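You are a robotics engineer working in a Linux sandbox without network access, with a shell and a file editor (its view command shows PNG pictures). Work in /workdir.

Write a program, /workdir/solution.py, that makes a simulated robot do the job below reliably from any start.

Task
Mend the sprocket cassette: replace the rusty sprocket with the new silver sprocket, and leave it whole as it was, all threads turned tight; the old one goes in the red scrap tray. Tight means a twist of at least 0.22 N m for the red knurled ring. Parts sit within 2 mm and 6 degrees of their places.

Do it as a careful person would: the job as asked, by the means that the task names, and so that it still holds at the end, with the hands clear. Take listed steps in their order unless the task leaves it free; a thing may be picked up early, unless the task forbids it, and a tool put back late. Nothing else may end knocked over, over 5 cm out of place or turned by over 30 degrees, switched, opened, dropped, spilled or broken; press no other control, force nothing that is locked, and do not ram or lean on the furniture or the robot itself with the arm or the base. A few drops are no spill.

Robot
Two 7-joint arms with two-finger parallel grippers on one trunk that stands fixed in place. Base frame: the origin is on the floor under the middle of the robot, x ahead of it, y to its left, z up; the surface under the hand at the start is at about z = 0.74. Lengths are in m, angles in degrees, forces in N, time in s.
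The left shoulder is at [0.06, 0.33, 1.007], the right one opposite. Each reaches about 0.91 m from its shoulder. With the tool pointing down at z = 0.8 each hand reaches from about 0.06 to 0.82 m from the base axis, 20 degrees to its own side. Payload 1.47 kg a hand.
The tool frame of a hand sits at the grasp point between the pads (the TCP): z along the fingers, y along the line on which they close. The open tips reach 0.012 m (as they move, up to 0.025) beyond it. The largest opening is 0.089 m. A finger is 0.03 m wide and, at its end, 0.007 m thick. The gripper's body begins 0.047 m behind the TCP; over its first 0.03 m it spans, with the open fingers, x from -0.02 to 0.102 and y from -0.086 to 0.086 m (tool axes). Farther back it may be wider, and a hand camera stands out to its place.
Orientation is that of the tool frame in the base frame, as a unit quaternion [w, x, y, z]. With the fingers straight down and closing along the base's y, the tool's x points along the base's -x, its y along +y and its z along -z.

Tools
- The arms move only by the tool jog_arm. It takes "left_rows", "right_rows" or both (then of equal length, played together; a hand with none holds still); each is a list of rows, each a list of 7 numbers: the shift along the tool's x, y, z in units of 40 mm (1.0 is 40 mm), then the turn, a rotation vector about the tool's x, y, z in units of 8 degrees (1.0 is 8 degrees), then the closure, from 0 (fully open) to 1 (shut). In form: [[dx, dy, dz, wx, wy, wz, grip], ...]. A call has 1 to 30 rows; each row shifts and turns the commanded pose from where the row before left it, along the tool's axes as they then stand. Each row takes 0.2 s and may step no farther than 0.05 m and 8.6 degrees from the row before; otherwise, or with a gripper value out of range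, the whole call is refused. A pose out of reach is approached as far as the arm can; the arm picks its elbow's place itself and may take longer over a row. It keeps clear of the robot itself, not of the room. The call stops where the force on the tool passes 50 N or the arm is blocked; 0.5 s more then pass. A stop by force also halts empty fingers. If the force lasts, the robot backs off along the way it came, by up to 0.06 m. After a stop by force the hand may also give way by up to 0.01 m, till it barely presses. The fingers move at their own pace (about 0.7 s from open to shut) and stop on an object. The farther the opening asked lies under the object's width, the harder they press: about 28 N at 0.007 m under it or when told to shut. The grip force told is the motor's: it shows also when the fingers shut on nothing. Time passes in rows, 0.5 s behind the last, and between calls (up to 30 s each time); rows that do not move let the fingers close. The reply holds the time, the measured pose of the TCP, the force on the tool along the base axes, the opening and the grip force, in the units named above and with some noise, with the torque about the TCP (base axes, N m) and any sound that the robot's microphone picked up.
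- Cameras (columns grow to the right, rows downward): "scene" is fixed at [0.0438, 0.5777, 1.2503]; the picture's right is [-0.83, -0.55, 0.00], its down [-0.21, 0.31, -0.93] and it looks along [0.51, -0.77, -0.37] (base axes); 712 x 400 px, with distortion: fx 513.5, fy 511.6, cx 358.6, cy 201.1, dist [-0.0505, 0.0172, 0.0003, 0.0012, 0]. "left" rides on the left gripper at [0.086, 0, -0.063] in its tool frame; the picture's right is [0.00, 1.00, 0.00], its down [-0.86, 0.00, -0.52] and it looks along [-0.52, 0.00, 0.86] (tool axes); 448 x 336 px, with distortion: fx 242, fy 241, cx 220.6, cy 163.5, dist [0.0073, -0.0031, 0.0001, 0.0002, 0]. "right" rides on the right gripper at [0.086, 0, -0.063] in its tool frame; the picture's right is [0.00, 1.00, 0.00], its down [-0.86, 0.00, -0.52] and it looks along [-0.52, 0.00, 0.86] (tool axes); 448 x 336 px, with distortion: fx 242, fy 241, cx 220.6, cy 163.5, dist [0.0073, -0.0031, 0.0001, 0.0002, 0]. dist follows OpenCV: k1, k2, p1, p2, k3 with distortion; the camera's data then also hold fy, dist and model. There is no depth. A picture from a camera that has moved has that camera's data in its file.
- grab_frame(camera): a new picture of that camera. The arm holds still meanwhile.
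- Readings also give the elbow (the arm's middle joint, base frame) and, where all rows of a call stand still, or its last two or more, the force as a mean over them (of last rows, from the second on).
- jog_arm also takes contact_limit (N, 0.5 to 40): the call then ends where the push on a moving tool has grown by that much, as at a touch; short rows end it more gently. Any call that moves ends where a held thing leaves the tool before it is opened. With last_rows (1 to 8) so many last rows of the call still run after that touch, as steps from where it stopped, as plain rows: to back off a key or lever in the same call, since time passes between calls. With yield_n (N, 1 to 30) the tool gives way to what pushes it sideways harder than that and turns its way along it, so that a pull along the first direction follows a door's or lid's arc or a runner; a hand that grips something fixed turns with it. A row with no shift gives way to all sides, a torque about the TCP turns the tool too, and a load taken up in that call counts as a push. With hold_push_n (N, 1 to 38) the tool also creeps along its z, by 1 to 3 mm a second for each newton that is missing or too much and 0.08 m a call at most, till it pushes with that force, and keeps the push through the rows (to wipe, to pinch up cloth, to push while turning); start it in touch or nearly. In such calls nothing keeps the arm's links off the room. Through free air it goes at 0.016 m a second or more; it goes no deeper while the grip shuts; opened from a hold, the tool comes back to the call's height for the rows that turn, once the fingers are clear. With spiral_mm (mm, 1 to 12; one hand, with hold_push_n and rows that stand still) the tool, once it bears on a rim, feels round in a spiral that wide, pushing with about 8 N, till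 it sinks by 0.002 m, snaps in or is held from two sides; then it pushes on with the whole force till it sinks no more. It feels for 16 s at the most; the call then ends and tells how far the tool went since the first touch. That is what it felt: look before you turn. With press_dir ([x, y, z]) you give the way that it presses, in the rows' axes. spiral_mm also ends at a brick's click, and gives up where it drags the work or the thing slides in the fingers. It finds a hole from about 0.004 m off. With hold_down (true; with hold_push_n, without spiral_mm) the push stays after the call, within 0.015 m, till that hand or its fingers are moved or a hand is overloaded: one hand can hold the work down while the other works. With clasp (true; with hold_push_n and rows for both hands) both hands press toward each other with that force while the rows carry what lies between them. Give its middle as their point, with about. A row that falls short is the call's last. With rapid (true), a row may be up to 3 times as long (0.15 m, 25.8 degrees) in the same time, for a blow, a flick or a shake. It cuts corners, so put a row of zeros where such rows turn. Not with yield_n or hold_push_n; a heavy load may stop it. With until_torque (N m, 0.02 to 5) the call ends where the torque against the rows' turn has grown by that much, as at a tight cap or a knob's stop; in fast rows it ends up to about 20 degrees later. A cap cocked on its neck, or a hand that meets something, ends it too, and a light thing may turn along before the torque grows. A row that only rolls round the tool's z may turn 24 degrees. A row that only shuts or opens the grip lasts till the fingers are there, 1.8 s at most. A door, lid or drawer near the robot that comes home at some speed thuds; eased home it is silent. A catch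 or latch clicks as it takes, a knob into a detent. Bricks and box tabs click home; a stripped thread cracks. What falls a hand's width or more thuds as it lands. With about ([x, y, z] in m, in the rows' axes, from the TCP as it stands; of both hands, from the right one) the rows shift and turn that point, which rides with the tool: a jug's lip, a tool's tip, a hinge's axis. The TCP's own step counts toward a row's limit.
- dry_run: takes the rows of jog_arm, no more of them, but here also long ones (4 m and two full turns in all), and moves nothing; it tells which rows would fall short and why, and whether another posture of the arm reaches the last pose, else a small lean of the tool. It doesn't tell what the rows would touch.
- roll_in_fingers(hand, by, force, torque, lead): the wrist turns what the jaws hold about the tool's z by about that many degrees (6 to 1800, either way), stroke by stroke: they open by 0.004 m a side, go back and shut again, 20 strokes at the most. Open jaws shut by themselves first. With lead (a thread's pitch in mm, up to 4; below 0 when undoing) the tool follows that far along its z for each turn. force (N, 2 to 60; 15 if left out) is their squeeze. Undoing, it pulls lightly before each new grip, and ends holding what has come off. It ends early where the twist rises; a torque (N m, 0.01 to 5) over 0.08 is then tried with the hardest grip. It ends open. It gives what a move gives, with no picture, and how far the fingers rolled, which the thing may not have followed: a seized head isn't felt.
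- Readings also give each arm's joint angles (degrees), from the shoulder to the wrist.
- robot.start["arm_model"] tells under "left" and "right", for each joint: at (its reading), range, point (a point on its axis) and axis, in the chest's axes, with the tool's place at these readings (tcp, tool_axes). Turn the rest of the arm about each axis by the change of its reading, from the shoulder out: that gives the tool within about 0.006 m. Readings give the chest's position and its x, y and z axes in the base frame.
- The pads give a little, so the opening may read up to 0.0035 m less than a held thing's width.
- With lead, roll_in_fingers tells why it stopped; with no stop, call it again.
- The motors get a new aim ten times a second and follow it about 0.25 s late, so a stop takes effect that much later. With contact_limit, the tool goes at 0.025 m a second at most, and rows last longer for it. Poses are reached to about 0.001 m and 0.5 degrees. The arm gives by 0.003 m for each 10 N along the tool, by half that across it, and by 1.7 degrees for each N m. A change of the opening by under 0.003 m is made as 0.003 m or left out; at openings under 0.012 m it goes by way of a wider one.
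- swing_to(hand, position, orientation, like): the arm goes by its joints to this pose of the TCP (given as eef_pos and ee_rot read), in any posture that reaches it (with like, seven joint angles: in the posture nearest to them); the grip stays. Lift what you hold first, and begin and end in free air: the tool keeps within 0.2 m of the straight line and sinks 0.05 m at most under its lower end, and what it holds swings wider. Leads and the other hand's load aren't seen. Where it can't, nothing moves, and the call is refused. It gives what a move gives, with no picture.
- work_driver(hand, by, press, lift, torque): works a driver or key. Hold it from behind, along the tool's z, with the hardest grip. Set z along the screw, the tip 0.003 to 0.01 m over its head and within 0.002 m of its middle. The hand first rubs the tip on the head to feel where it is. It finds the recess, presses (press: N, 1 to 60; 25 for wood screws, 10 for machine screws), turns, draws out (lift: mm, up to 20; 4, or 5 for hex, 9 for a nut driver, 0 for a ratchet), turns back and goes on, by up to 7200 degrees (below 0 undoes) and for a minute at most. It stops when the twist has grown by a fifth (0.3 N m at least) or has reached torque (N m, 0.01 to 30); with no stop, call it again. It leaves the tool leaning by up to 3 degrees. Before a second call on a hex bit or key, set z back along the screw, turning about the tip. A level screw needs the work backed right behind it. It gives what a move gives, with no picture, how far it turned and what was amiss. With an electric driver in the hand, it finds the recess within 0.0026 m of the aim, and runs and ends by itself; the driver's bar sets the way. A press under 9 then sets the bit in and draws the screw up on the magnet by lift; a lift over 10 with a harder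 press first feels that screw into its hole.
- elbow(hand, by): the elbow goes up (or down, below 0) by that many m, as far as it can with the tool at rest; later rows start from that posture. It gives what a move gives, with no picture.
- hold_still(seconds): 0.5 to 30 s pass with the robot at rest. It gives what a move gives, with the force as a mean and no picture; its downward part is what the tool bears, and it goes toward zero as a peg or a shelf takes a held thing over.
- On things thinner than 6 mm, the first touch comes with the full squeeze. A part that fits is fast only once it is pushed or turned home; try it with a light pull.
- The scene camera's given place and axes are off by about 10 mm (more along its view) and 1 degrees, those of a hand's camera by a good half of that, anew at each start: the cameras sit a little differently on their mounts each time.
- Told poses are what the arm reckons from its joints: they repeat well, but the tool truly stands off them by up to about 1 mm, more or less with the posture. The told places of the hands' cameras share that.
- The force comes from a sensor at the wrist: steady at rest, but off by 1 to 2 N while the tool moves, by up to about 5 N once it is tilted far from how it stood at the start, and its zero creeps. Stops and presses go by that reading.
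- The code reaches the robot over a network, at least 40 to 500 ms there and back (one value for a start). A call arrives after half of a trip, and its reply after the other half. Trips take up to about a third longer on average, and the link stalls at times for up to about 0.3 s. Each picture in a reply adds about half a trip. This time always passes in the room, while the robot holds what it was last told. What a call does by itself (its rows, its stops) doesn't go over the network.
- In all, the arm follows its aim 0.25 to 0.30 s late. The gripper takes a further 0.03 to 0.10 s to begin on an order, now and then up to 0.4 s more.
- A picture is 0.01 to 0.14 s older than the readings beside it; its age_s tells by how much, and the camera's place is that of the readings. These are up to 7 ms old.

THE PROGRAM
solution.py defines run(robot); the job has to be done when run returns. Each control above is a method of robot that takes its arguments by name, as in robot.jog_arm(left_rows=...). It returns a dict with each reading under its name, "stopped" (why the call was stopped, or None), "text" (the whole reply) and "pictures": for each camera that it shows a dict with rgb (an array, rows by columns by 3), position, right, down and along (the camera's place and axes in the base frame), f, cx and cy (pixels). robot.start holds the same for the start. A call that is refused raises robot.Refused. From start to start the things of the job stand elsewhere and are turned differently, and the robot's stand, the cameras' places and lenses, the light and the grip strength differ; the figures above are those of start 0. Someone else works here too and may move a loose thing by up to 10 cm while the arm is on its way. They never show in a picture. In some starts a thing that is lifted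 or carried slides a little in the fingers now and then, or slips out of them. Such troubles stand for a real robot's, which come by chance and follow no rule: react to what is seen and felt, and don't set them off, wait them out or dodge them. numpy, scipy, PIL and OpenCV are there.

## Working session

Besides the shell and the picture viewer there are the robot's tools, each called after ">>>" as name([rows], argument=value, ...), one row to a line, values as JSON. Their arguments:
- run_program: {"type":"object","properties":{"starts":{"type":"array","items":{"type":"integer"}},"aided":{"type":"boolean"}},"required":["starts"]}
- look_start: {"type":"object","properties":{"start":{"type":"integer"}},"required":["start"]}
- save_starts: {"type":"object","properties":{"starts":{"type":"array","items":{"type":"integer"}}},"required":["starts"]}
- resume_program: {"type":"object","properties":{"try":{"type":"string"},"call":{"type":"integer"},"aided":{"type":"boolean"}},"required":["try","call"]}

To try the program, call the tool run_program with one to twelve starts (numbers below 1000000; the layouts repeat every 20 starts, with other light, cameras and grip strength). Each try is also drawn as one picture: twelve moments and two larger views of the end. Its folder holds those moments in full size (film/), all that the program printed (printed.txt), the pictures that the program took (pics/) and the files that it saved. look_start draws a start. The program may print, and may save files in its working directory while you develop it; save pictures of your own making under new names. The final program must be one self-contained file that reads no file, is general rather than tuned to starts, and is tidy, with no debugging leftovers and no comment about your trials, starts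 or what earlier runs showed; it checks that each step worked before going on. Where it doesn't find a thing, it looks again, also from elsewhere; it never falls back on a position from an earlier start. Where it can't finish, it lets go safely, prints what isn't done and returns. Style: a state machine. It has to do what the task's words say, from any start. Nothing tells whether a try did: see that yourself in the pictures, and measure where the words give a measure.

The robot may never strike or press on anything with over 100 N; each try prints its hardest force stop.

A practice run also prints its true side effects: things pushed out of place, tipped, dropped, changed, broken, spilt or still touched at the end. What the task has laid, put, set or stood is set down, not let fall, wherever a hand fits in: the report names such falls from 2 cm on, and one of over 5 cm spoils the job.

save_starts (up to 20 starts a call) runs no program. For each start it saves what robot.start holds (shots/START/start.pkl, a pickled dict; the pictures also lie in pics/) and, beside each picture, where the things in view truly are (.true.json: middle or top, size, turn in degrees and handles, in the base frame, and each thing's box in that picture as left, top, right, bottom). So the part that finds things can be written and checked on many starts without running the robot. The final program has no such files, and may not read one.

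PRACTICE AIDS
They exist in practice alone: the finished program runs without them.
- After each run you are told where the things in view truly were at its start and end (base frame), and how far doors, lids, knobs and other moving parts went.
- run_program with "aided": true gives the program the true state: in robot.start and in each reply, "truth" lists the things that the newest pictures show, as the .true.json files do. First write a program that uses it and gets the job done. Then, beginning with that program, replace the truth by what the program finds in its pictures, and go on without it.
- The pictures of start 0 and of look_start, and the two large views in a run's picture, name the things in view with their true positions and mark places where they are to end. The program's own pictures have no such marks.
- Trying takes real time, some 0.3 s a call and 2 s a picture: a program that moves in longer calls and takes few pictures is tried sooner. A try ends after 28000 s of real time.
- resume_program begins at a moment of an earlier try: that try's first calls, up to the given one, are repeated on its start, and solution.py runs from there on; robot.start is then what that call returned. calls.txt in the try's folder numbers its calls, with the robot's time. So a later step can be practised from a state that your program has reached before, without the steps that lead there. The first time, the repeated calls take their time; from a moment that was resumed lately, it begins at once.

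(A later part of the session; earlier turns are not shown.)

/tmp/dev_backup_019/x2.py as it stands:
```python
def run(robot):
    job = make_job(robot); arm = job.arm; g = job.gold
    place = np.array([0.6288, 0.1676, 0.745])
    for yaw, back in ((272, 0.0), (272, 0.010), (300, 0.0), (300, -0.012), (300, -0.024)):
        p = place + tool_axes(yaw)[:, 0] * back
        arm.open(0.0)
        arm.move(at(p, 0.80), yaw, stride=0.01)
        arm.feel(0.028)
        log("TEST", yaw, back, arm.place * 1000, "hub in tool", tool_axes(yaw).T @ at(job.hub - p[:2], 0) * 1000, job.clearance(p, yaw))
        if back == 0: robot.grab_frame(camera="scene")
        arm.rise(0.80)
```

```bash
cd /workdir; cat dev/p1_vision.py dev/p2_outline.py
```

```text
# ---------------------------------------------------------------- pictures

def turn_z(degrees):
    c, s = math.cos(math.radians(degrees)), math.sin(math.radians(degrees))
    return np.array([[c, -s, 0.0], [s, c, 0.0], [0.0, 0.0, 1.0]])


def turn_about(vector):
    """Rotation matrix of a rotation vector in degrees."""
    return cv2.Rodrigues(np.radians(np.asarray(vector, float)))[0]


def wrap(angle, period=360.0):
    return (angle + period / 2) % period - period / 2


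def at(place, z):
    return np.array([place[0], place[1], z], float)


def apart(a, b):
    return math.hypot(a[0] - b[0], a[1] - b[1])


class View:
    """A picture with its camera. `mount` (turn in degrees, shift in mm) corrects the told camera."""

    def __init__(self, picture, mount):
        self.rgb = np.asarray(picture["rgb"], np.float32)
        self.smooth = cv2.GaussianBlur(self.rgb, (0, 0), 0.7)
        self.told_eye = np.asarray(picture["position"], float)
        self.told_axes = np.array([picture[k] for k in ("right", "down", "along")], float)
        self.focal = np.array([picture["f"], picture.get("fy", picture["f"])], float)
        self.middle = np.array([picture["cx"], picture["cy"]], float)
        self.dist = np.asarray(picture.get("dist", np.zeros(5)), float)
        self.clear = np.ones(self.rgb.shape[:2], np.uint8)
        self.set_mount(mount)

    def set_mount(self, mount):
        self.axes = turn_about(mount[:3]) @ self.told_axes
        self.eye = self.told_eye + self.told_axes.T @ np.asarray(mount[3:]) / 1000

    def project(self, points):
        q = (np.asarray(points, float) - self.eye) @ self.axes.T
        depth = np.maximum(q[..., 2], 1e-3)
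        x, y = np.clip(q[..., 0] / depth, -2, 2), np.clip(q[..., 1] / depth, -2, 2)
        k1, k2, p1, p2, k3 = self.dist
        r2 = x * x + y * y
        gain = 1 + r2 * (k1 + r2 * (k2 + r2 * k3))
        u = x * gain + 2 * p1 * x * y + p2 * (r2 + 2 * x * x)
        v = y * gain + p1 * (r2 + 2 * y * y) + 2 * p2 * x * y
        return np.stack([u, v], -1) * self.focal + self.middle

    def hide(self, corners, grow=0):
        """Mark the outline of a convex body as not to be looked at."""
        hull = cv2.convexHull(np.round(self.project(corners)).astype(np.int32))
        cv2.fillConvexPoly(self.clear, hull, 0)
        if grow:
            cv2.polylines(self.clear, [hull], True, 0, 2 * grow)

    def sample(self, pixels):
        """Colours at a 2-d array of pixels, and which of them are in sight."""
        pixels = pixels.astype(np.float32)
        colours = cv2.remap(self.smooth, pixels[..., 0], pixels[..., 1], cv2.INTER_CUBIC,
                            borderMode=cv2.BORDER_REPLICATE)
        seen = cv2.remap(self.clear, pixels[..., 0], pixels[..., 1], cv2.INTER_NEAREST)
        return colours, seen > 0

    def plan(self, grid, z):
        """The picture laid out on the level plane at height z."""
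        return self.sample(self.project(grid.points(z)))


class Grid:
    """A square raster on a level plane: rows run along x, columns along y."""

    def __init__(self, middle, half, cell):
        steps = np.arange(-round(half / cell), round(half / cell) + 1) * cell
        self.cell = cell
        self.x, self.y = np.meshgrid(middle[0] + steps, middle[1] + steps, indexing="ij")

    def points(self, z):
        return np.stack([self.x, self.y, np.full_like(self.x, z)], -1)

    def place(self, index):
        return np.array([self.x[index], self.y[index]])

    def distance(self, place):
        return np.hypot(self.x - place[0], self.y - place[1])

    def polar(self, radius):
        """Radius and angle of the cells of a filter kernel."""
        steps = np.arange(-math.ceil(radius / self.cell), math.ceil(radius / self.cell) + 1) * self.cell
        x, y = np.meshgrid(steps, steps, indexing="ij")
        return np.hypot(x, y), np.arctan2(y, x)

    def mean(self, image, inner, outer):
        """Mean of the image over an annulus round each cell."""
        r, _ = self.polar(outer)
        kernel = ((r >= inner) & (r <= outer)).astype(np.float32)
        return correlate(image, kernel / kernel.sum())


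def correlate(image, kernel):
    return cv2.filter2D(np.asarray(image, np.float32), -1, kernel.astype(np.float32),
                        borderType=cv2.BORDER_CONSTANT)


def peak(score):
    return np.unravel_index(np.argmax(score), score.shape)


def ramp(value, low, high):
    return np.clip((value - low) / (high - low), 0, 1)


def tones(rgb, gain):
    """Brightness and two hues. With a high `gain` on the hues, shadows count for little."""
    r, g, b = np.moveaxis(np.log(np.maximum(rgb, 0) + 15), -1, 0)
    return np.stack([63 * (r + g + b - 14), 78 * gain * (r - b), 45 * gain * (r - 2 * g + b)], -1)


def redness(rgb):
    r, g, b = np.moveaxis(rgb, -1, 0)
    return ramp((r - 2 * g + b) / (r + g + b + 20), 0.08, 0.22) * ramp((r - b) / (r + b + 20), 0.1, 0.2)

# ---------------------------------------------------------------- outlines of the parts

def circle(radius, z=0.0, count=72):
    angle = np.arange(count) * 2 * math.pi / count
    return np.stack([radius * np.cos(angle), radius * np.sin(angle), np.full(count, z)], -1)


class Outline:
    """Rim of a part's top face in the part's own frame, and points on that face."""
    reaches = (3.5, 3.0, 2.5, 2.0, 1.5, 1.5)      # how many pixels off its edges are sought, round by round

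    def __init__(self, rim, face):
        along = np.roll(rim, -1, 0) - np.roll(rim, 1, 0)
        self.rim, self.face, self.along = rim, face, along / np.linalg.norm(along, axis=1, keepdims=True)

    def colour(self, view, place, axes):
        """The colour that the picture shows where the face would lie."""
        face, seen = view.sample(view.project(self.face @ axes.T + place)[None])
        return np.median(face[seen] if seen.any() else face[0], axis=0)

    def walled(self, eye):
        """The points of the rim where the side wall shows from there."""
        sight = eye - self.rim
        return np.sum(sight * np.cross(self.along, [0.0, 0.0, 1.0]), 1) > 0.1 * np.abs(sight[:, 2])

    def showing(self, eye):
        """How much each point of the rim counts as an edge from there."""
        return 1.0 * ~self.walled(eye)

    def fitting(self, eye, inside, outside, colour):
        """How well the colours on the two sides of an edge suit each point of the rim."""
        return likeness(inside, colour)


class RedDrum(Outline):
    """Both ends of this part's wall show: red lies beyond the upper one, but not beyond its foot."""
    reaches = (8.0, 6.0, 4.0, 3.0, 2.0, 1.5)

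    def __init__(self, radius, wall):
        super().__init__(circle(radius, count=120), circle(0.8 * radius))
        self.rim, self.along = np.vstack([self.rim, self.rim - [0, 0, wall]]), np.vstack([self.along] * 2)
        self.foot = self.rim[:, 2] < 0

    def showing(self, eye):
        return np.where(self.walled(eye), 0.5, 1.0 * ~self.foot)

    def fitting(self, eye, inside, outside, colour):
        upper = likeness(inside, colour) * np.where(self.walled(eye)[:, None], redness(outside), 1.0)
        return np.where(self.foot[:, None], redness(inside) * (1 - redness(outside)), upper)


def toothed(teeth, radius, tooth):
    """Outline of a sprocket whose x axis runs through a gap between two teeth."""
    share, depth = np.array(tooth).T
    angle = np.linspace(0, 2 * math.pi, 200 * teeth + 1)
    r = radius - np.interp(np.abs(angle * teeth / (2 * math.pi) % 1 - 0.5), share, depth)
    x, y = r * np.cos(angle), r * np.sin(angle)
    length = np.r_[0, np.cumsum(np.hypot(np.diff(x), np.diff(y)))]
    marks = np.arange(24 * teeth) * length[-1] / (24 * teeth)
    rim = np.stack([np.interp(marks, length, x), np.interp(marks, length, y), np.zeros(len(marks))], -1)
    return Outline(rim, circle(radius - depth[-1] - 0.0012))


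class Edges:
    """The picture's edges that lie within `reach` pixels of an outline placed in the room."""

    def __init__(self, view, outline, place, axes, reach):
        colour = outline.colour(view, place, axes)
        points, eye = outline.rim, (view.eye - place) @ axes
        pixels = view.project(points @ axes.T + place)
        ahead = view.project((points + 1e-4 * outline.along) @ axes.T + place) - pixels
        normal = ahead[:, ::-1] * [-1, 1] / np.linalg.norm(ahead, axis=1, keepdims=True)

        steps = np.arange(-reach - 1.5, reach + 1.75, 0.5)
        profile, seen = view.sample(pixels[:, None] + steps[:, None] * normal[:, None])
        share = outline.showing(eye) * seen.all(1)
        slope = np.linalg.norm(profile[:, 4:-2] - profile[:, 2:-4], axis=2)
        fitting = outline.fitting(eye, profile[:, :-6], profile[:, 6:], colour)
        best = np.argmax(slope * fitting * np.exp(-0.5 * (steps[3:-3] / reach) ** 2), axis=1)
        row = np.arange(len(best))
        for _ in range(2):
            best = np.clip(best, 1, slope.shape[1] - 2)
            best += np.argmax([slope[row, best + k] for k in (-1, 0, 1)], axis=0) - 1
        found = (best > 0) & (best < slope.shape[1] - 1)
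        best = np.clip(best, 1, slope.shape[1] - 2)
        before, top, after = (slope[row, best + k] for k in (-1, 0, 1))
        offset = steps[best + 3] + 0.25 * np.clip((after - before) / np.maximum(2 * top - before - after, 1e-3), -1, 1)
        weight = share * ramp(top, 2.0, 10.0) * ramp(fitting[row, best], 0.05, 0.5)
        found &= weight > 0

        self.view, self.expected = view, share.sum()
        self.points, self.normal, self.weight = points[found], normal[found], weight[found]
        self.pixels = (pixels + offset[:, None] * normal)[found]

    def misses(self, place, axes):
        return np.sum((self.view.project(self.points @ axes.T + place) - self.pixels) * self.normal, 1)

    def agreement(self, place, axes):
        """Share of the outline in sight that an edge bears out."""
        return float(np.sum(self.weight * (np.abs(self.misses(place, axes)) < 0.6))) / max(self.expected, 40)


def likeness(rgb, colour):
    """1 where the hue is that of `colour` and the brightness not far from it."""
    total, wanted = rgb.sum(-1) + 60, colour.sum() + 60
    tint = (colour + 20) / wanted
    hue = np.linalg.norm((rgb + 20) / total[..., None] - tint, axis=-1)
    hue /= 0.035 + 0.2 * np.linalg.norm(tint - 1 / 3)
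    return np.exp(-0.5 * (hue ** 2 + (np.log(np.maximum(total, 1) / wanted) / 0.35) ** 2))


class Sighting:
    """Where a part is: the middle of its top face, its axes, and how well the picture agrees."""

    def __init__(self, place, axes, quality=0.0):
        self.place, self.axes, self.quality = np.asarray(place, float), axes, quality

    def carried(self, place, axes):
        """This pose, given in a frame that stands at `place` with `axes`, in the room."""
        return Sighting(place + axes @ self.place, axes @ self.axes, self.quality)

    def within(self, place, axes):
        """The reverse of `carried`."""
        return Sighting(axes.T @ (self.place - place), axes.T @ self.axes, self.quality)

    def at_height(self, z, eye):
        """The same, shifted along the line of sight from `eye`: that is where a picture tells least."""
        sight = self.place - eye
        return Sighting(eye + sight * (z - eye[2]) / sight[2], self.axes, self.quality)

    def levelled(self):
        """The same without a tilt so slight that it is only the picture's doubt."""
        return self if self.tilt > 6 else Sighting(self.place, turn_z(self.yaw), self.quality)

    @property
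    def yaw(self):
        return math.degrees(math.atan2(self.axes[1, 0] - self.axes[0, 1], self.axes[0, 0] + self.axes[1, 1]))

    @property
    def tilt(self):
        return math.degrees(math.acos(min(1.0, self.axes[2, 2])))


def fit_outline(view, outline, guess, z_spread, tilt_spread):
    """Lay the outline on the picture's edges. The spreads (mm, degrees) say how sure the guess is."""
    spread = np.array([20, 20, z_spread, tilt_spread, tilt_spread, 20])

    def pose(x):
        return guess.place + x[:3] / 1000, turn_about(x[3:]) @ guess.axes

    x = np.zeros(6)
    for reach in outline.reaches:
        edges = Edges(view, outline, *pose(x), reach)
        miss = edges.misses(*pose(x))
        slopes = np.stack([(edges.misses(*pose(x + 0.01 * unit)) - miss) / 0.01 for unit in np.eye(6)], 1)
        step = np.zeros(6)
        for slack in np.geomspace(0.6 * reach, 0.25 * reach, 8):
            pull = slopes.T * 0.5 * edges.weight / (slack ** 2 + (miss + slopes @ step) ** 2)
            step = -np.linalg.solve(pull @ slopes + np.diag(spread ** -2.0), pull @ miss + x / spread ** 2)
        x += step
    return Sighting(*pose(x), edges.agreement(*pose(x)))
```

```bash
cd /workdir; cat dev/p2b_parts.py dev/p3_find.py dev/dbg.py dev/build.py dev/lg.sh dev/sum.sh dev/m.py dev/t8.py; cat /tmp/sub.py
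```

```text
# ---------------------------------------------------------------- the parts

class Part:
    """A round plate with a collar under it. `seat` is the height of its top in the cassette."""

    def __init__(self, name, radius, seat, outline):
        self.name, self.radius, self.seat, self.outline = name, radius, seat, outline
        self.seen = None            # where it was last seen lying loose
        self.oriented = False       # whether that sighting tells its whole turn
        self.flipped = False        # whether it is upside down
        self.home_yaw = None        # how it was turned in the cassette

    def find(self, view, around, within, heights, guess=None, z_spread=2.0, tilt_spread=3.0):
        """The best sighting near `around` with its top at one of the heights, or None."""
        guesses = [guess] if guess else []
        grid = Grid(around, within + self.radius + 0.01, 0.001)
        for z in heights:
            score, yaw = self.match(view, grid, z)
            score[grid.distance(around) > within] = 0
            for _ in range(3 if within < 0.05 else 5):
                best = peak(score)
                if score[best] < 0.2:
                    break
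                guesses.append(Sighting(at(grid.place(best), z), turn_z(yaw[best])))
                score[grid.distance(grid.place(best)) < (0.004 if within < 0.05 else 0.015)] = 0
        found = None
        for guess in guesses:
            seen = fit_outline(view, self.outline, guess, z_spread, tilt_spread)
            seen.quality -= 0.06 * max(seen.tilt / tilt_spread - 1, 0)
            if seen.quality > (found.quality if found else 0.35) and self.coloured(view, seen):
                found = seen
                if found.quality > 0.7:
                    break
        return found

    def find_roughly(self, view, around, z):
        """The same through a camera that has not been measured yet."""
        return self.find(view, around, 0.04, z + np.array([0, 9, -9, 18, -18, 27]) / 1000, z_spread=20.0)

    def body(self, place):
        """Corners of the room that the part takes, with a margin."""
        return np.vstack([circle(self.radius + 0.006, z) for z in (0.002, -self.height - 0.004)]) + place

    def lies_flipped(self, seen_z, felt_z, floor):
        """Upside down, the plate rests on the floor instead of on the collar."""
        return min(seen_z, felt_z) - floor < self.plate + 0.4 * (self.height - self.plate)

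    def coloured(self, view, seen):
        return colour_name(self.outline.colour(view, seen.place, seen.axes)) == self.colour


def colour_name(rgb):
    r, g, b = rgb / (rgb.sum() + 30)
    if r - b < 0.085:
        return "grey"
    return "red" if r - g > 0.21 else "gold" if g - b > r - g + 0.03 else "brown"


class Ring(Part):
    colour = "red"
    height, plate = 0.0124, 0.008
    width, bite = 0.0394, 0.008         # how wide it is where it is gripped, and how deep that is
    touch_gap = 0.026                   # the opening at which its top is felt

    def __init__(self):
        super().__init__("red ring", 0.0199, 0.0, RedDrum(0.0199, 0.0075))

    def match(self, view, grid, z):
        """For each cell: how much the red round it has the ring's shape, and a turn of no meaning."""
        rgb, seen = view.plan(grid, z - 0.003)
        red = redness(rgb) * seen
        score = grid.mean(red, 0.013, 0.0195) - grid.mean(red, 0.0215, 0.028) - 0.2 * grid.mean(red, 0.0, 0.008)
        return score, np.zeros_like(score)

    def orient(self, view, seen, expected=None):
        return seen

    def grip_yaw(self, own_yaw, near):
        return near


class Sprocket(Part):
    height, plate = 0.005, 0.002
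    touch_gap = 0.042

    def __init__(self, name, colour, teeth, radius, seat, tooth=NEW_TOOTH):
        super().__init__(name, radius, seat, toothed(teeth, radius, tooth))
        self.colour, self.teeth = colour, teeth

    @property
    def width(self):
        """Upside down, the plate lies too low for the fingers, and the collar is gripped instead."""
        return 0.0392 if self.flipped else 2 * self.radius - 0.0004

    @property
    def bite(self):
        return 0.0002 if self.flipped else 0.004

    def match(self, view, grid, z):
        """For each cell: how much the band round it looks like the teeth, and how they are turned."""
        rgb, seen = view.plan(grid, z - 0.0007)
        seen = seen.astype(np.float32)
        rgb = tones(rgb, 7.0 if self.colour == "brown" else 1.5) * seen[..., None]
        r, angle = grid.polar(self.radius)
        inner, outer = self.radius - 0.0048, self.radius - 0.0008
        band = (r >= inner) & (r <= outer)
        wave = band * np.exp(1j * self.teeth * angle) / band.sum()

        def ripple(image):
            return correlate(image, wave.real) + 1j * correlate(image, wave.imag)

        share = grid.mean(seen, inner, outer)
        cover = np.maximum(share, 0.01)[..., None]
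        mean = grid.mean(rgb, inner, outer) / cover
        spread = np.sum(grid.mean(rgb * rgb, inner, outer) / cover - mean * mean, -1)
        solid = (self.radius - 0.0078, self.radius - 0.0058)
        own = grid.mean(rgb, *solid) / np.maximum(grid.mean(seen, *solid), 0.01)[..., None] - mean
        own /= np.linalg.norm(own, axis=-1, keepdims=True) + 1e-3
        swing = np.sum((ripple(rgb) - mean * ripple(seen)[..., None]) / cover * own, -1)
        score = math.sqrt(2) * np.abs(swing) / np.sqrt(np.maximum(spread, 0) + 30) * ramp(share, 0.3, 0.7)
        return score, (np.degrees(np.angle(swing)) + 180) / self.teeth

    def under(self, view, seen):
        """The sighting of this sprocket in the cassette, given that of the ring; None if it is not there."""
        guesses = [Sighting(seen.place + [0, 0, self.seat], turn_z(k * 90 / self.teeth)) for k in range(4)]
        best = max((fit_outline(view, self.outline, guess, 5.0, 3.0) for guess in guesses), key=lambda s: s.quality)
        return best if best.quality > 0.35 else None

    def orient(self, view, seen, expected=None):
        """Turn the sighting on by whole teeth till its x axis runs through a notch of the bore.

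        The teeth tell the turn finely but only up to their pitch; the notches tell which tooth it is.
        """
        def colours(*radii):
            points = np.stack([circle(r, count=360) for r in radii])
            return view.sample(view.project(points @ seen.axes.T + seen.place))[0]

        hollow = np.linalg.norm(colours(0.0168, 0.0172, 0.0176) - colours(0.0192), axis=2).mean(0)
        usual = cv2.GaussianBlur(np.tile(hollow, 3)[None], (0, 0), 25)[0, 360:720]
        notches = np.mean((hollow - usual) / (usual + 8) * np.exp(1j * SPLINES * np.radians(np.arange(360))))
        turns = np.arange(self.teeth) * 360 / self.teeth
        cost = (wrap(turns - np.degrees(np.angle(notches)) / SPLINES, 360 / SPLINES) * abs(notches) / 0.2) ** 2
        if expected is not None:
            cost += np.minimum((wrap(seen.yaw + turns - expected) / 5) ** 2, 4)
        log("   notch", self.name, abs(notches), wrap(turns[np.argmin(cost)] - np.degrees(np.angle(notches)) / SPLINES, 40), "yaw", wrap(seen.yaw + turns[np.argmin(cost)]), "expected", expected)  #DBG
        return Sighting(seen.place, seen.axes @ turn_z(turns[np.argmin(cost)]), seen.quality)

    def grip_yaw(self, own_yaw, near):
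        """The hand's yaw close to `near` at which the pads lie flat on the rim, so that it cannot tip."""
        return near + wrap(own_yaw - near, 360 / FLATS)


def calibrate(sightings):
    """Find how the camera truly sits on the hand, from views of level parts that lie on one upright axis.

    `sightings` lists (view, part, true height of its top, where the camera as told saw it).
    Returns the mount, the axis' place, and the sightings as the true camera gives them.
    """
    if len({id(view) for view, *_ in sightings}) < 4:
        raise Trouble("too few pictures show the part")
    guess = np.mean([seen.place[:2] for *_, seen in sightings], axis=0)

    def corrected(x):
        for view, _, _, seen in sightings:
            view.set_mount(x[:6])
            yield seen.within(view.told_eye, view.told_axes.T).carried(view.eye, view.axes.T)

    def misses(x):
        return np.array([np.r_[(true.place - at(guess + x[6:] / 1000, z)) / 0.0004,
                               true.axes[:2, 2] * (part.radius / 0.05) ** 2 / 0.005]
                         for (_, part, z, _), true in zip(sightings, corrected(x))])

    x = np.zeros(8)
    for loss in ("linear", "soft_l1"):
        x = least_squares(lambda y: np.r_[misses(y).ravel(), y[:6] / MOUNT_SPREAD], x, loss=loss).x
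    log("   calibrated", x, len(sightings), np.abs(misses(x)).max(1).round(1))  #DBG
    if np.median(np.abs(misses(x)).max(1)) > 3:
        raise Trouble("the pictures do not agree with each other")
    return x[:6], guess + x[6:] / 1000, list(corrected(x))

# ---------------------------------------------------------------- the table and the tray

def bare_table(view, grid, z, wood=None):
    """Which cells show nothing but the table's wood, which are in sight at all, and the wood's tone."""
    rgb, seen = view.plan(grid, z)
    rgb = cv2.GaussianBlur(rgb, (0, 0), 0.004 / grid.cell) + 4
    r, g, b = np.moveaxis(np.log(np.maximum(rgb, 1)), -1, 0)
    tone = np.stack([r - g, r - 2 * g + b, (r + g + b) / 3], -1)
    brown = seen & (r - g > 0.12) & (r - g < 0.45) & (g - b > 0.12)
    if wood is None:
        wood = np.median(tone[brown], axis=0) if brown.any() else np.zeros(3)
    off = tone - wood
    return seen & (np.abs(off[..., :2]).max(-1) < 0.055) & (np.abs(off[..., 2]) < 0.5), seen, wood


def find_tray(view, around, table):
    """The largest red patch: its middle, the way of its long side, and whether it is the whole tray."""
    grid = Grid(around, 0.35, 0.002)
    red = np.ones(grid.x.shape, bool)
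    for z in (table + 0.003, table + TRAY_RIM):
        rgb, seen = view.plan(grid, z)
        red &= seen & (redness(rgb) > 0.4)
    red = cv2.morphologyEx(red.astype(np.uint8), cv2.MORPH_OPEN, np.ones((5, 5), np.uint8))
    patches = cv2.findContours(red, cv2.RETR_EXTERNAL, cv2.CHAIN_APPROX_NONE)[0]
    patch = max(patches, key=cv2.contourArea, default=None)
    if patch is None or cv2.contourArea(patch) * grid.cell ** 2 < 0.3 * TRAY_SIZE[0] * TRAY_SIZE[1]:
        return None
    cells = patch[:, 0, ::-1].astype(np.float32)
    middle, size, angle = cv2.minAreaRect(cells)
    whole = np.abs(np.sort(size)[::-1] * grid.cell - TRAY_SIZE).max() < 0.012
    place = grid.place((0, 0)) + np.array(middle) * grid.cell
    return place, angle + (90 if size[1] > size[0] else 0), whole


def tray_margin(tray, points):
    """How far inside the tray's rim the points lie."""
    middle, way = tray
    along = np.abs((points[..., :2] - middle) @ turn_z(way)[:2, :2])
    return np.min(np.array(TRAY_SIZE) / 2 - along, axis=-1)

import pickle, base64
TRUTH = {}
CLOCK = [0.0]
CALLS = [0]
LAST = ['']
RESUME = None
def _fmt(x):
    if isinstance(x, (float, np.floating)): return f"{x:.4f}".rstrip("0") if abs(x) < 1 else f"{x:.2f}"
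    if isinstance(x, (list, tuple, np.ndarray)): return "[" + " ".join(_fmt(y) for y in x) + "]"
    return str(x)
def _write(*a):
    with open("log.txt", "a") as f: f.write(f"{CLOCK[0]:6.1f} " + " ".join(_fmt(x) for x in a) + "\n")
def log(*a): _write(*a)
def log_call(arm, reply, n='', limits=None):
    skip = ('left_eef','left_ee_','right_eef','right_ee_','chest','left_elbow','right_elbow','time_s','left_ft','right_ft','left_torque','right_torque','left_finger','right_finger','left_joint a','right_joint a','left_mean','right_mean')
    t = [l for l in reply['text'].split('\n') if not l.startswith(skip) and 'joints allow' not in l and 'changed by as much' not in l]
    _write("      .", arm.side[0], f"#{CALLS[0]}", LAST[0], arm.place * 1000, arm.yaw, "off", ((arm.place - arm.aim) * 1000).round(1), "J", np.round(reply[arm.side + "_joint angles"]).astype(int), "F", arm.force, "T", arm.torque, "gap", arm.gap * 1000, arm.squeeze, "STOP" if reply["stopped"] else "", " | ".join(t)[:300])
    if any(w in reply['text'] for w in ('thud', 'crack', 'sound', 'left the')): _write("HEARD", " | ".join(t)[:300])
def log_truth(reply):
    out = []
    for x in reply.get("truth") or []:
        if not any(w in x["name"] for w in ("sprocket", "knurled", "red scrap")): continue
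        old = TRUTH.get(x["name"]); TRUTH[x["name"]] = x
        if "centre" in x and (old is None or any(old.get(k) != x.get(k) for k in ("centre", "yaw", "tilt"))):
            out.append(f"{x['name']} {x['centre']} y{x.get('yaw')} t{x.get('tilt')}")
    _write("      PIC", CALLS[0], "; ".join(out))
_print = print
def print(*a):
    _write("PRINT", *a); _print(f"{CLOCK[0]:.0f}s", *a)
_PARTS = ("ring", "black", "gold", "rusty", "silver")
def _pack(job, x):
    if isinstance(x, Part): return ("@part", next(n for n in _PARTS if getattr(job, n) is x))
    if isinstance(x, Arm): return ("@arm", job.arms.index(x))
    if isinstance(x, Sighting): return ("@seen", x.place, x.axes, x.quality)
    if isinstance(x, Grid): return ("@grid", x.x, x.y, x.cell)
    if isinstance(x, list): return [_pack(job, y) for y in x]
    return x
def _unpack(job, x):
    if isinstance(x, list): return [_unpack(job, y) for y in x]
    if isinstance(x, tuple) and isinstance(x[0], str):
        if x[0] == "@part": return getattr(job, x[1])
        if x[0] == "@arm": return job.arms[x[1]]
        if x[0] == "@seen": return Sighting(*x[1:])
        if x[0] == "@grid":
            g = Grid((0, 0), 0.01, 0.01); g.x, g.y, g.cell = x[1:]; return g
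    return x
def _owners(job):
    yield "job", job, [k for k in vars(job) if k not in _PARTS + ("robot", "arms", "largest", "visits", "goal")]
    for n in _PARTS: yield n, getattr(job, n), [k for k in vars(getattr(job, n)) if k in ("seen", "oriented", "home_yaw", "flipped")]
    for a in job.arms: yield a.side, a, ["opening", "mount", "calibrated", "wood", "load", "grasp", "depth", "aim", "aim_axes"]
def log_state(job, state):
    if state.__name__ in ("choose", "recover"): return
    log("STATE", state.__name__, job.part.name if job.part else "", f"#{CALLS[0]}")
    data = {n: {k: _pack(job, getattr(o, k)) for k in keys} for n, o, keys in _owners(job)}
    data["calls"], data["state"] = CALLS[0], state.__name__
    pickle.dump(data, open(f"state_{CALLS[0]}.pkl", "wb"))
class _Counting:
    def __init__(self, robot): self._robot = robot
    def __getattr__(self, name):
        f = getattr(self._robot, name)
        if name in ("start", "Refused"): return f
        def call(**k):
            CALLS[0] += 1; LAST[0] = len(k.get('left_rows') or k.get('right_rows')) if name == 'jog_arm' else name
            r = f(**k); CLOCK[0] = r.get("time_s", CLOCK[0]); return r
        return call
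def make_job(robot):
    job = Repair(_Counting(robot)); job.first = "choose"
    if RESUME:
        import zlib
        data = pickle.loads(zlib.decompress(base64.b64decode(RESUME))); CALLS[0] = data["calls"]
        for n, o, _ in _owners(job):
            for k, v in data[n].items(): setattr(o, k, _unpack(job, v))
        job.first = data["state"]
    return job
def run(robot):
    job = make_job(robot)
    if job.first == "note_loss": job.note_loss()
    job.run()
import sys,re,zlib,base64
parts=['head','p1_vision','p2_outline','p2b_parts','p3_find','p4_arm','p5_job']
src=''.join(open(f'/workdir/dev/{p}.py').read().rstrip('\n')+'\n\n' for p in parts).rstrip()+'\n'
src=re.sub(r'\n{4,}','\n\n\n',src)
if 'final' in sys.argv: src=''.join(l for l in src.splitlines(True) if '#DBG' not in l)
else: src+=open('/workdir/dev/dbg.py').read()
for a in sys.argv[1:]:
    if a.startswith('resume='): src+='\nRESUME = %r\n'%base64.b64encode(zlib.compress(open(a[7:],'rb').read()))
    elif a.endswith('.py'): src+='\n'+open(a).read()
compile(src,'solution.py','exec'); open('/workdir/solution.py','w').write(src); print(len(src.splitlines()),'lines')
#!/bin/bash
# lg.sh run from to [all]
if [ -n "$4" ]; then cat /workdir/runs/$1/log.txt; else grep -v '  \. [lr] ' /workdir/runs/$1/log.txt | grep -v ' notch \| raw z'; fi | awk -v a=$2 -v b=$3 '$1>=a && $1<=b' | cut -c1-${W:-230}
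#!/bin/bash
# short digest of runs: sum.sh 014
for d in /workdir/runs/$1*; do echo "== $(basename $d) end $(tail -1 $d/log.txt | cut -c1-7) $(grep -m1 '  hub ' $d/log.txt | cut -c9-)"
grep -E 'PRINT|HEARD|NOT SEEN|pressed|spiralled' $d/log.txt | cut -c1-170 | head -${2:-14}
echo "   short: $(grep lowered $d/log.txt | awk '{printf "%s:%.1f ",$3,$NF}')"; done
import sys,glob
from PIL import Image,ImageDraw
run=sys.argv[1]; names=sys.argv[2:]
fs=[f for n in names for f in sorted(glob.glob(f'/workdir/runs/{run}/pics/{int(n):03d}_*.png'))]
cols=3; rows=(len(fs)+cols-1)//cols
W=Image.new('RGB',(448*cols,336*rows))
for i,f in enumerate(fs):
    m=Image.open(f).convert('RGB').resize((448,336)); ImageDraw.Draw(m).text((3,3),f.split('/')[-1],fill='yellow'); W.paste(m,(448*(i%cols),336*(i//cols)))
W.save('/tmp/a.png')
exec(open('/workdir/dev/t7.py').read())
def log(*a):
    if not str(a[0]).startswith('   '): _print(*[_fmt(x) for x in a])
def records(run):
    """(file, view, truth dict, state, part) for each hand picture of a run"""
    txt=open(f'runs/{run}/log.txt').read().split('\n'); truth={}; out=[]; state=('','');gap=0.0889
    sts=sorted(glob.glob(f'runs/{run}/state_*.pkl'),key=lambda f:int(f.split('_')[-1][:-4])); last=pickle.load(open(sts[-1],'rb'))
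    files=[f for f in sorted(glob.glob(f'runs/{run}/pics/*.png')) if '000_' not in f and 'scene' not in f]
    for l in txt:
        if ' STATE ' in l: state=l.split(' STATE ')[1].rsplit('#',1)[0].strip()
        m=re.search(r' gap ([\d.]+)',l)
        if m: gap=float(m.group(1))/1000
        if ' PIC ' in l:
            for m in re.finditer(r'([a-z ]+) \[([-\d., ]+)\] y([-\d.]+) t([-\d.]+)',l):
                truth[m.group(1).strip()]=(np.array(eval(m.group(2))),float(m.group(3)),float(m.group(4)))
            if not files: break
            f=files.pop(0); side='left' if 'left' in f else 'right'
            p=loadpic(f); a=Arm.__new__(Arm); a.place,a.axes=toolpose(p); a.gap=gap; a.mount=last[side]['mount']; a.calibrated=last[side]['calibrated']; a.load=None
            out.append((f,a,a.view(p),dict(truth),state))
    return out
def recal(run,top=0.8946):
    S=[]
    for v in views_of(run):
        r=ring.find_roughly(v,TR[int(run.split('start')[1])],top)
        b=r and big.under(v,r)
        S+=[(v,p,top+p.seat,s) for p,s in ((ring,r),(big,b)) if s]
    m,ax,true=calibrate(S)
    turns=np.array([t.yaw for (_,p,_,_),t in zip(S,true) if p is big])
    return m,ax,np.degrees(np.angle(np.exp(24j*np.radians(turns)).sum()))/24,wrap(turns,15),len(S)
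TR={0:(.53,-.07),1:(.68,.08),2:(.58,.08),3:(.48,-.02),4:(.48,.08),5:(.53,-.07),6:(.53,-.07),7:(.58,-.02),8:(.63,.08),9:(.58,.08),10:(.63,-.02),16:(.68,.08)}
def sub(p, pairs):
    p='/workdir/dev/'+p
    s=open(p).read()
    for a,b in pairs:
        assert s.count(a)==1,(p,a,s.count(a))
        s=s.replace(a,b)
    open(p,'w').write(s)
```

```bash
cd /workdir; W=200 dev/lg.sh 038_start140 0 2000 | grep -n -A12 'STATE scrap' | head -50; ls runs/038_start140/pics | tail -30 | tr '\n' ' '
```

```text
55: 241.3 STATE scrap rusty sprocket #146
56- 243.7       PIC 148 
57- 243.7    tray [[0.4403 -0.207] 116.10 False]
58- 243.7 PRINT the scrap tray is not where it was
59: 243.7 STATE scrap rusty sprocket #148
60- 245.3       PIC 150 
61- 245.3    tray [[0.441 -0.2084] 115.97 False]
62- 245.3 PRINT the scrap tray is not where it was
63: 245.3 STATE scrap rusty sprocket #150
64- 245.3       PIC 151 
65- 245.3    tray [[0.4413 -0.2091] 116.00 False]
66- 245.3 PRINT the scrap tray is not where it was
67: 245.3 STATE scrap rusty sprocket #151
68- 247.1       PIC 153 
69- 247.1    tray [[0.4415 -0.2095] 116.00 False]
70- 247.1 PRINT the scrap tray is not where it was
71: 247.1 STATE scrap rusty sprocket #153
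72- 247.1       PIC 154 
73- 247.1    tray [[0.4415 -0.2097] 116.00 False]
74- 247.1 PRINT the scrap tray is not where it was
75: 247.1 STATE scrap rusty sprocket #154
76- 247.1       PIC 155 
77- 247.1    tray [[0.4416 -0.2098] 115.97 False]
78- 247.1 PRINT the scrap tray is not where it was
79: 247.1 STATE scrap rusty sprocket #155
80- 247.1       PIC 156 
81- 247.1    tray [[0.4416 -0.2099] 115.97 False]
82- 247.1 PRINT the scrap tray is not where it was
83: 247.1 STATE scrap rusty sprocket #156
84- 247.1       PIC 157 
85- 247.1    tray [[0.4416 -0.2099] 115.97 False]
86- 247.1 PRINT the scrap tray is not where it was
87: 247.1 STATE scrap rusty sprocket #157
88- 247.1       PIC 158 
89- 247.1    tray [[0.4416 -0.2099] 115.97 False]
90- 247.1 PRINT the scrap tray is not where it was
91: 247.1 STATE scrap rusty sprocket #158
92- 247.1       PIC 159 
93- 247.1    tray [[0.4416 -0.21] 116.00 False]
94- 247.1 PRINT the scrap tray is not where it was
95: 247.1 STATE scrap rusty sprocket #159
96- 247.1       PIC 160 
97- 247.1    tray [[0.4416 -0.21] 115.97 False]
98- 247.1 PRINT the scrap tray is not where it was
99: 247.1 STATE scrap rusty sprocket #160
100- 247.1       PIC 161 
101- 247.1    tray [[0.4415 -0.2099] 115.97 False]
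102- 247.1 PRINT the scrap tray is not where it was
103- 247.1 STATE give_up rusty sprocket #161
104- 254.9       PIC 164 
177_right.json 177_right.png 179_right.json 179_right.png 182_right.json 182_right.png 183_right.json 183_right.png 185_right.json 185_right.png 186_right.json 186_right.png 187_right.json 187_right.png 188_right.json 188_right.png 189_right.json 189_right.png 190_right.json 190_right.png 191_right.json 191_right.png 192_right.json 192_right.png 193_right.json 193_right.png 196_right.json 196_right.png 197_right.json 197_right.png 
```

```bash
cd /workdir; W=220 dev/lg.sh 038_start130 0 2000 | grep -v 'touch\|lowered\|aim error' | tail -50; ls runs/038_start130/pics | tail -40 | tr '\n' ' '
```

```text
 712.5    on hub None
 715.2       PIC 337 
 720.6       PIC 339 
 726.4       PIC 341 
 733.3       PIC 343 
 733.3 STATE fetch silver sprocket #343
 741.1       PIC 346 
 745.5       PIC 349 
 745.5    on hub None
 748.7       PIC 351 
 753.8       PIC 353 
 759.6       PIC 355 
 766.5       PIC 357 
 772.3       PIC 359 
 777.9       PIC 361 
 784.8       PIC 363 
 791.3       PIC 365 
 791.3 STATE fetch silver sprocket #365
 796.6       PIC 368 
 801.0       PIC 371 
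 801.0    on hub None
 803.9       PIC 373 
 809.4       PIC 375 
 815.0       PIC 377 
 821.9       PIC 379 
 827.8       PIC 381 
 834.2       PIC 383 
 841.9       PIC 385 
 841.9 STATE fetch silver sprocket #385
 863.5       PIC 390 
 868.1       PIC 393 
 868.1    on hub None
 871.1       PIC 395 
 877.3       PIC 397 
 883.7       PIC 399 
 891.3       PIC 401 
 891.3 STATE fetch silver sprocket #401
 899.4       PIC 404 
 904.1       PIC 407 
 904.1    on hub None
 907.2       PIC 409 
 913.0       PIC 411 
 919.5       PIC 413 
 927.2       PIC 415 
 933.8       PIC 417 
 940.2       PIC 419 
 947.9       PIC 421 
 955.4       PIC 423 
 955.4 STATE give_up silver sprocket #423
 959.6 PRINT Not done: the silver sprocket is not on the hub; the gold sprocket is not on the hub; the black sprocket is not on the hub; the red ring is not on the hub; the ring is not tightened.
431_right.json 431_right.png 433_right.json 433_right.png 435_right.json 435_right.png 437_right.json 437_right.png 443_right.json 443_right.png 446_right.json 446_right.png 448_right.json 448_right.png 450_right.json 450_right.png 452_right.json 452_right.png 454_right.json 454_right.png 458_right.json 458_right.png 461_right.json 461_right.png 463_right.json 463_right.png 465_right.json 465_right.png 467_right.json 467_right.png 469_right.json 469_right.png 471_right.json 471_right.png 473_right.json 473_right.png 476_right.json 476_right.png 478_right.json 478_right.png 
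```

```bash
cd /workdir; python3 dev/m.py 038_start140 177 179 183; cp /tmp/a.png /tmp/b.png; W=220 dev/lg.sh 038_start130 0 2000 | grep -n -B8 -A26 'slipped' | head -70; ls runs/038_start130/pics/*.png | sed 's/.*pics\///' | awk '$1>"195" && $1<"270"' | tr '\n' ' '
```

```text
60- 279.2    put rusty sprocket over floor -0.3257 [0.7 -0.3 0.]
61- 282.6       PIC 159 
62- 282.6    scrapped 1.65 1.00
63- 282.6 STATE fetch silver sprocket #159
64- 293.9       PIC 164 
65- 293.9    seen silver sprocket [599.25 126.13 768.10] -100.50 0. 0.9952 yaw -36.25 -40.50 lean [0. 0.] room 0.0431
66- 300.8    touch silver sprocket found-expected -0.0152
67- 310.1 HEARD stopped in row 2 (right hand): the held thing left the tool; the commanded pose is now the measured one
68: 310.1 PRINT the silver sprocket slipped out of the fingers
69- 310.1 STATE note_loss silver sprocket #173
70- 311.7       PIC 175 
71- 311.7 STATE fetch silver sprocket #176
72- 316.5       PIC 179 
73- 316.5    on hub None
74- 319.4       PIC 181 
75- 325.0       PIC 183 
76- 330.4       PIC 185 
77- 337.1       PIC 187 
78- 342.8       PIC 189 
79- 349.0       PIC 192 
80- 355.7       PIC 194 
81- 362.4       PIC 196 
82- 367.9       PIC 199 
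83- 372.1       PIC 202 
84- 372.1    on hub None
85- 374.8       PIC 204 
86- 380.1       PIC 206 
87- 385.8       PIC 208 
88- 392.6       PIC 210 
89- 398.4       PIC 212 
90- 404.1       PIC 214 
91- 410.9       PIC 216 
92- 417.8       PIC 218 
93- 417.8 STATE fetch silver sprocket #218
94- 423.0       PIC 221 
198_right.png 210_right.png 211_scene.png 214_right.png 216_right.png 218_right.png 221_right.png 223_right.png 225_right.png 229_right.png 231_right.png 233_right.png 237_right.png 240_right.png 242_right.png 244_right.png 246_right.png 249_right.png 251_right.png 253_right.png 255_right.png 258_right.png 261_right.png 264_right.png 266_right.png 268_right.png 
```

View /tmp/b.png

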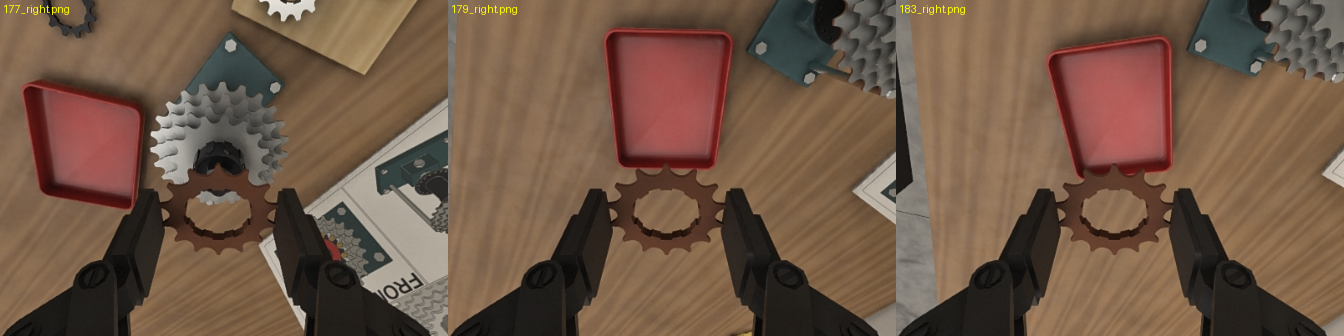

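```bash
cd /workdir; cat dev/x2.py; ls runs | tr '\n' ' '; echo; grep -l 'clings' runs/*/log.txt
```

```text
def run(robot):
    job = make_job(robot); arm = job.arm; part = job.stack[-1]; under = job.stack[-2]
    def z_of():
        r = job.robot.grab_frame(camera=arm.side)
        d = {x["name"]: x for x in r["truth"]}
        return " ".join(f'{n[:1]} {d[n]["centre"][2]} {d[n].get("yaw")} t{d[n].get("tilt")}' for n in (part.name, under.name) if n in d)
    def trial(name, yaw, act):
        job.travel(at(job.hub, job.high), part.grip_yaw(job.hub_yaw(), yaw))
        over = job.feel_top(part)
        if abs(over) > 0.002: log("TEST not seated", over, z_of()); raise Trouble("x")
        arm.take(part, Sighting(at(job.hub, job.top + part.seat + over), turn_z(job.seat_yaw(part))))
        z0, y0 = arm.place[2], arm.yaw
        arm.feel(-(HUB_RIM - part.seat + 0.0035), limit=15.0)
        a = z_of(); h = (arm.place[2] - z0) * 1000; out = act()
        log("TEST", name, h, out, "|", a, "|", z_of(), (arm.place[2] - z0) * 1000, arm.gap * 1000)
        arm.move(at(job.hub + arm.place[:2] - arm.held().place[:2], arm.aim[2]), y0, settle=2)
        job.lower(part, job.top + part.seat)
        arm.open(part.width + 0.012)
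    def twist(angle, n):
        arm.twist(angle, stride=2.5); t = arm.torque[2]
        s = arm.jog([[0, 0, -0.006 / n, 0, 0, 0]] * n); return t, s
    try:
        for k in range(8): trial("hold4", -50 - 20 * (k % 3), lambda: twist(4, 3))
        for k in range(8): trial("slow4", -50 - 20 * (k % 3), lambda: twist(4, 15))
    except Trouble as e: print(e)
002_start0 003_start0 004_start0 005_start0 006_start0 007_start0 008_start0 009_start0 010_start0 011_start11 011_start12 011_start14 011_start16 011_start2 011_start6 011_start7 011_start8 012_start0 012_start11 012_start16 012_start2 013_start0 014_start0 014_start1 014_start10 014_start16 014_start2 014_start3 014_start4 014_start5 014_start6 014_start7 014_start8 014_start9 015_start2 016_start16 017_start22 017_start24 017_start30 018_start21 018_start28 018_start31 018_start32 018_start33 018_start34 018_start35 018_start37 018_start38 018_start39 019_start21 020_start21 021_start100 021_start101 021_start103 021_start105 021_start107 021_start109 021_start113 021_start115 021_start116 021_start117 021_start118 021_start119 022_start100 023_start100 024_start100 025_start100 026_start100 027_start100 028_start109 029_start100 030_start101 031_start101 032_start101 033_start21 034_start101 035_start100 036_start100 037_start109 038_start121 038_start122 038_start124 038_start126 038_start128 038_start130 038_start131 038_start132 038_start134 038_start140 038_start143 038_start149 039_start100 040_start126 
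runs/038_start126/log.txt
```

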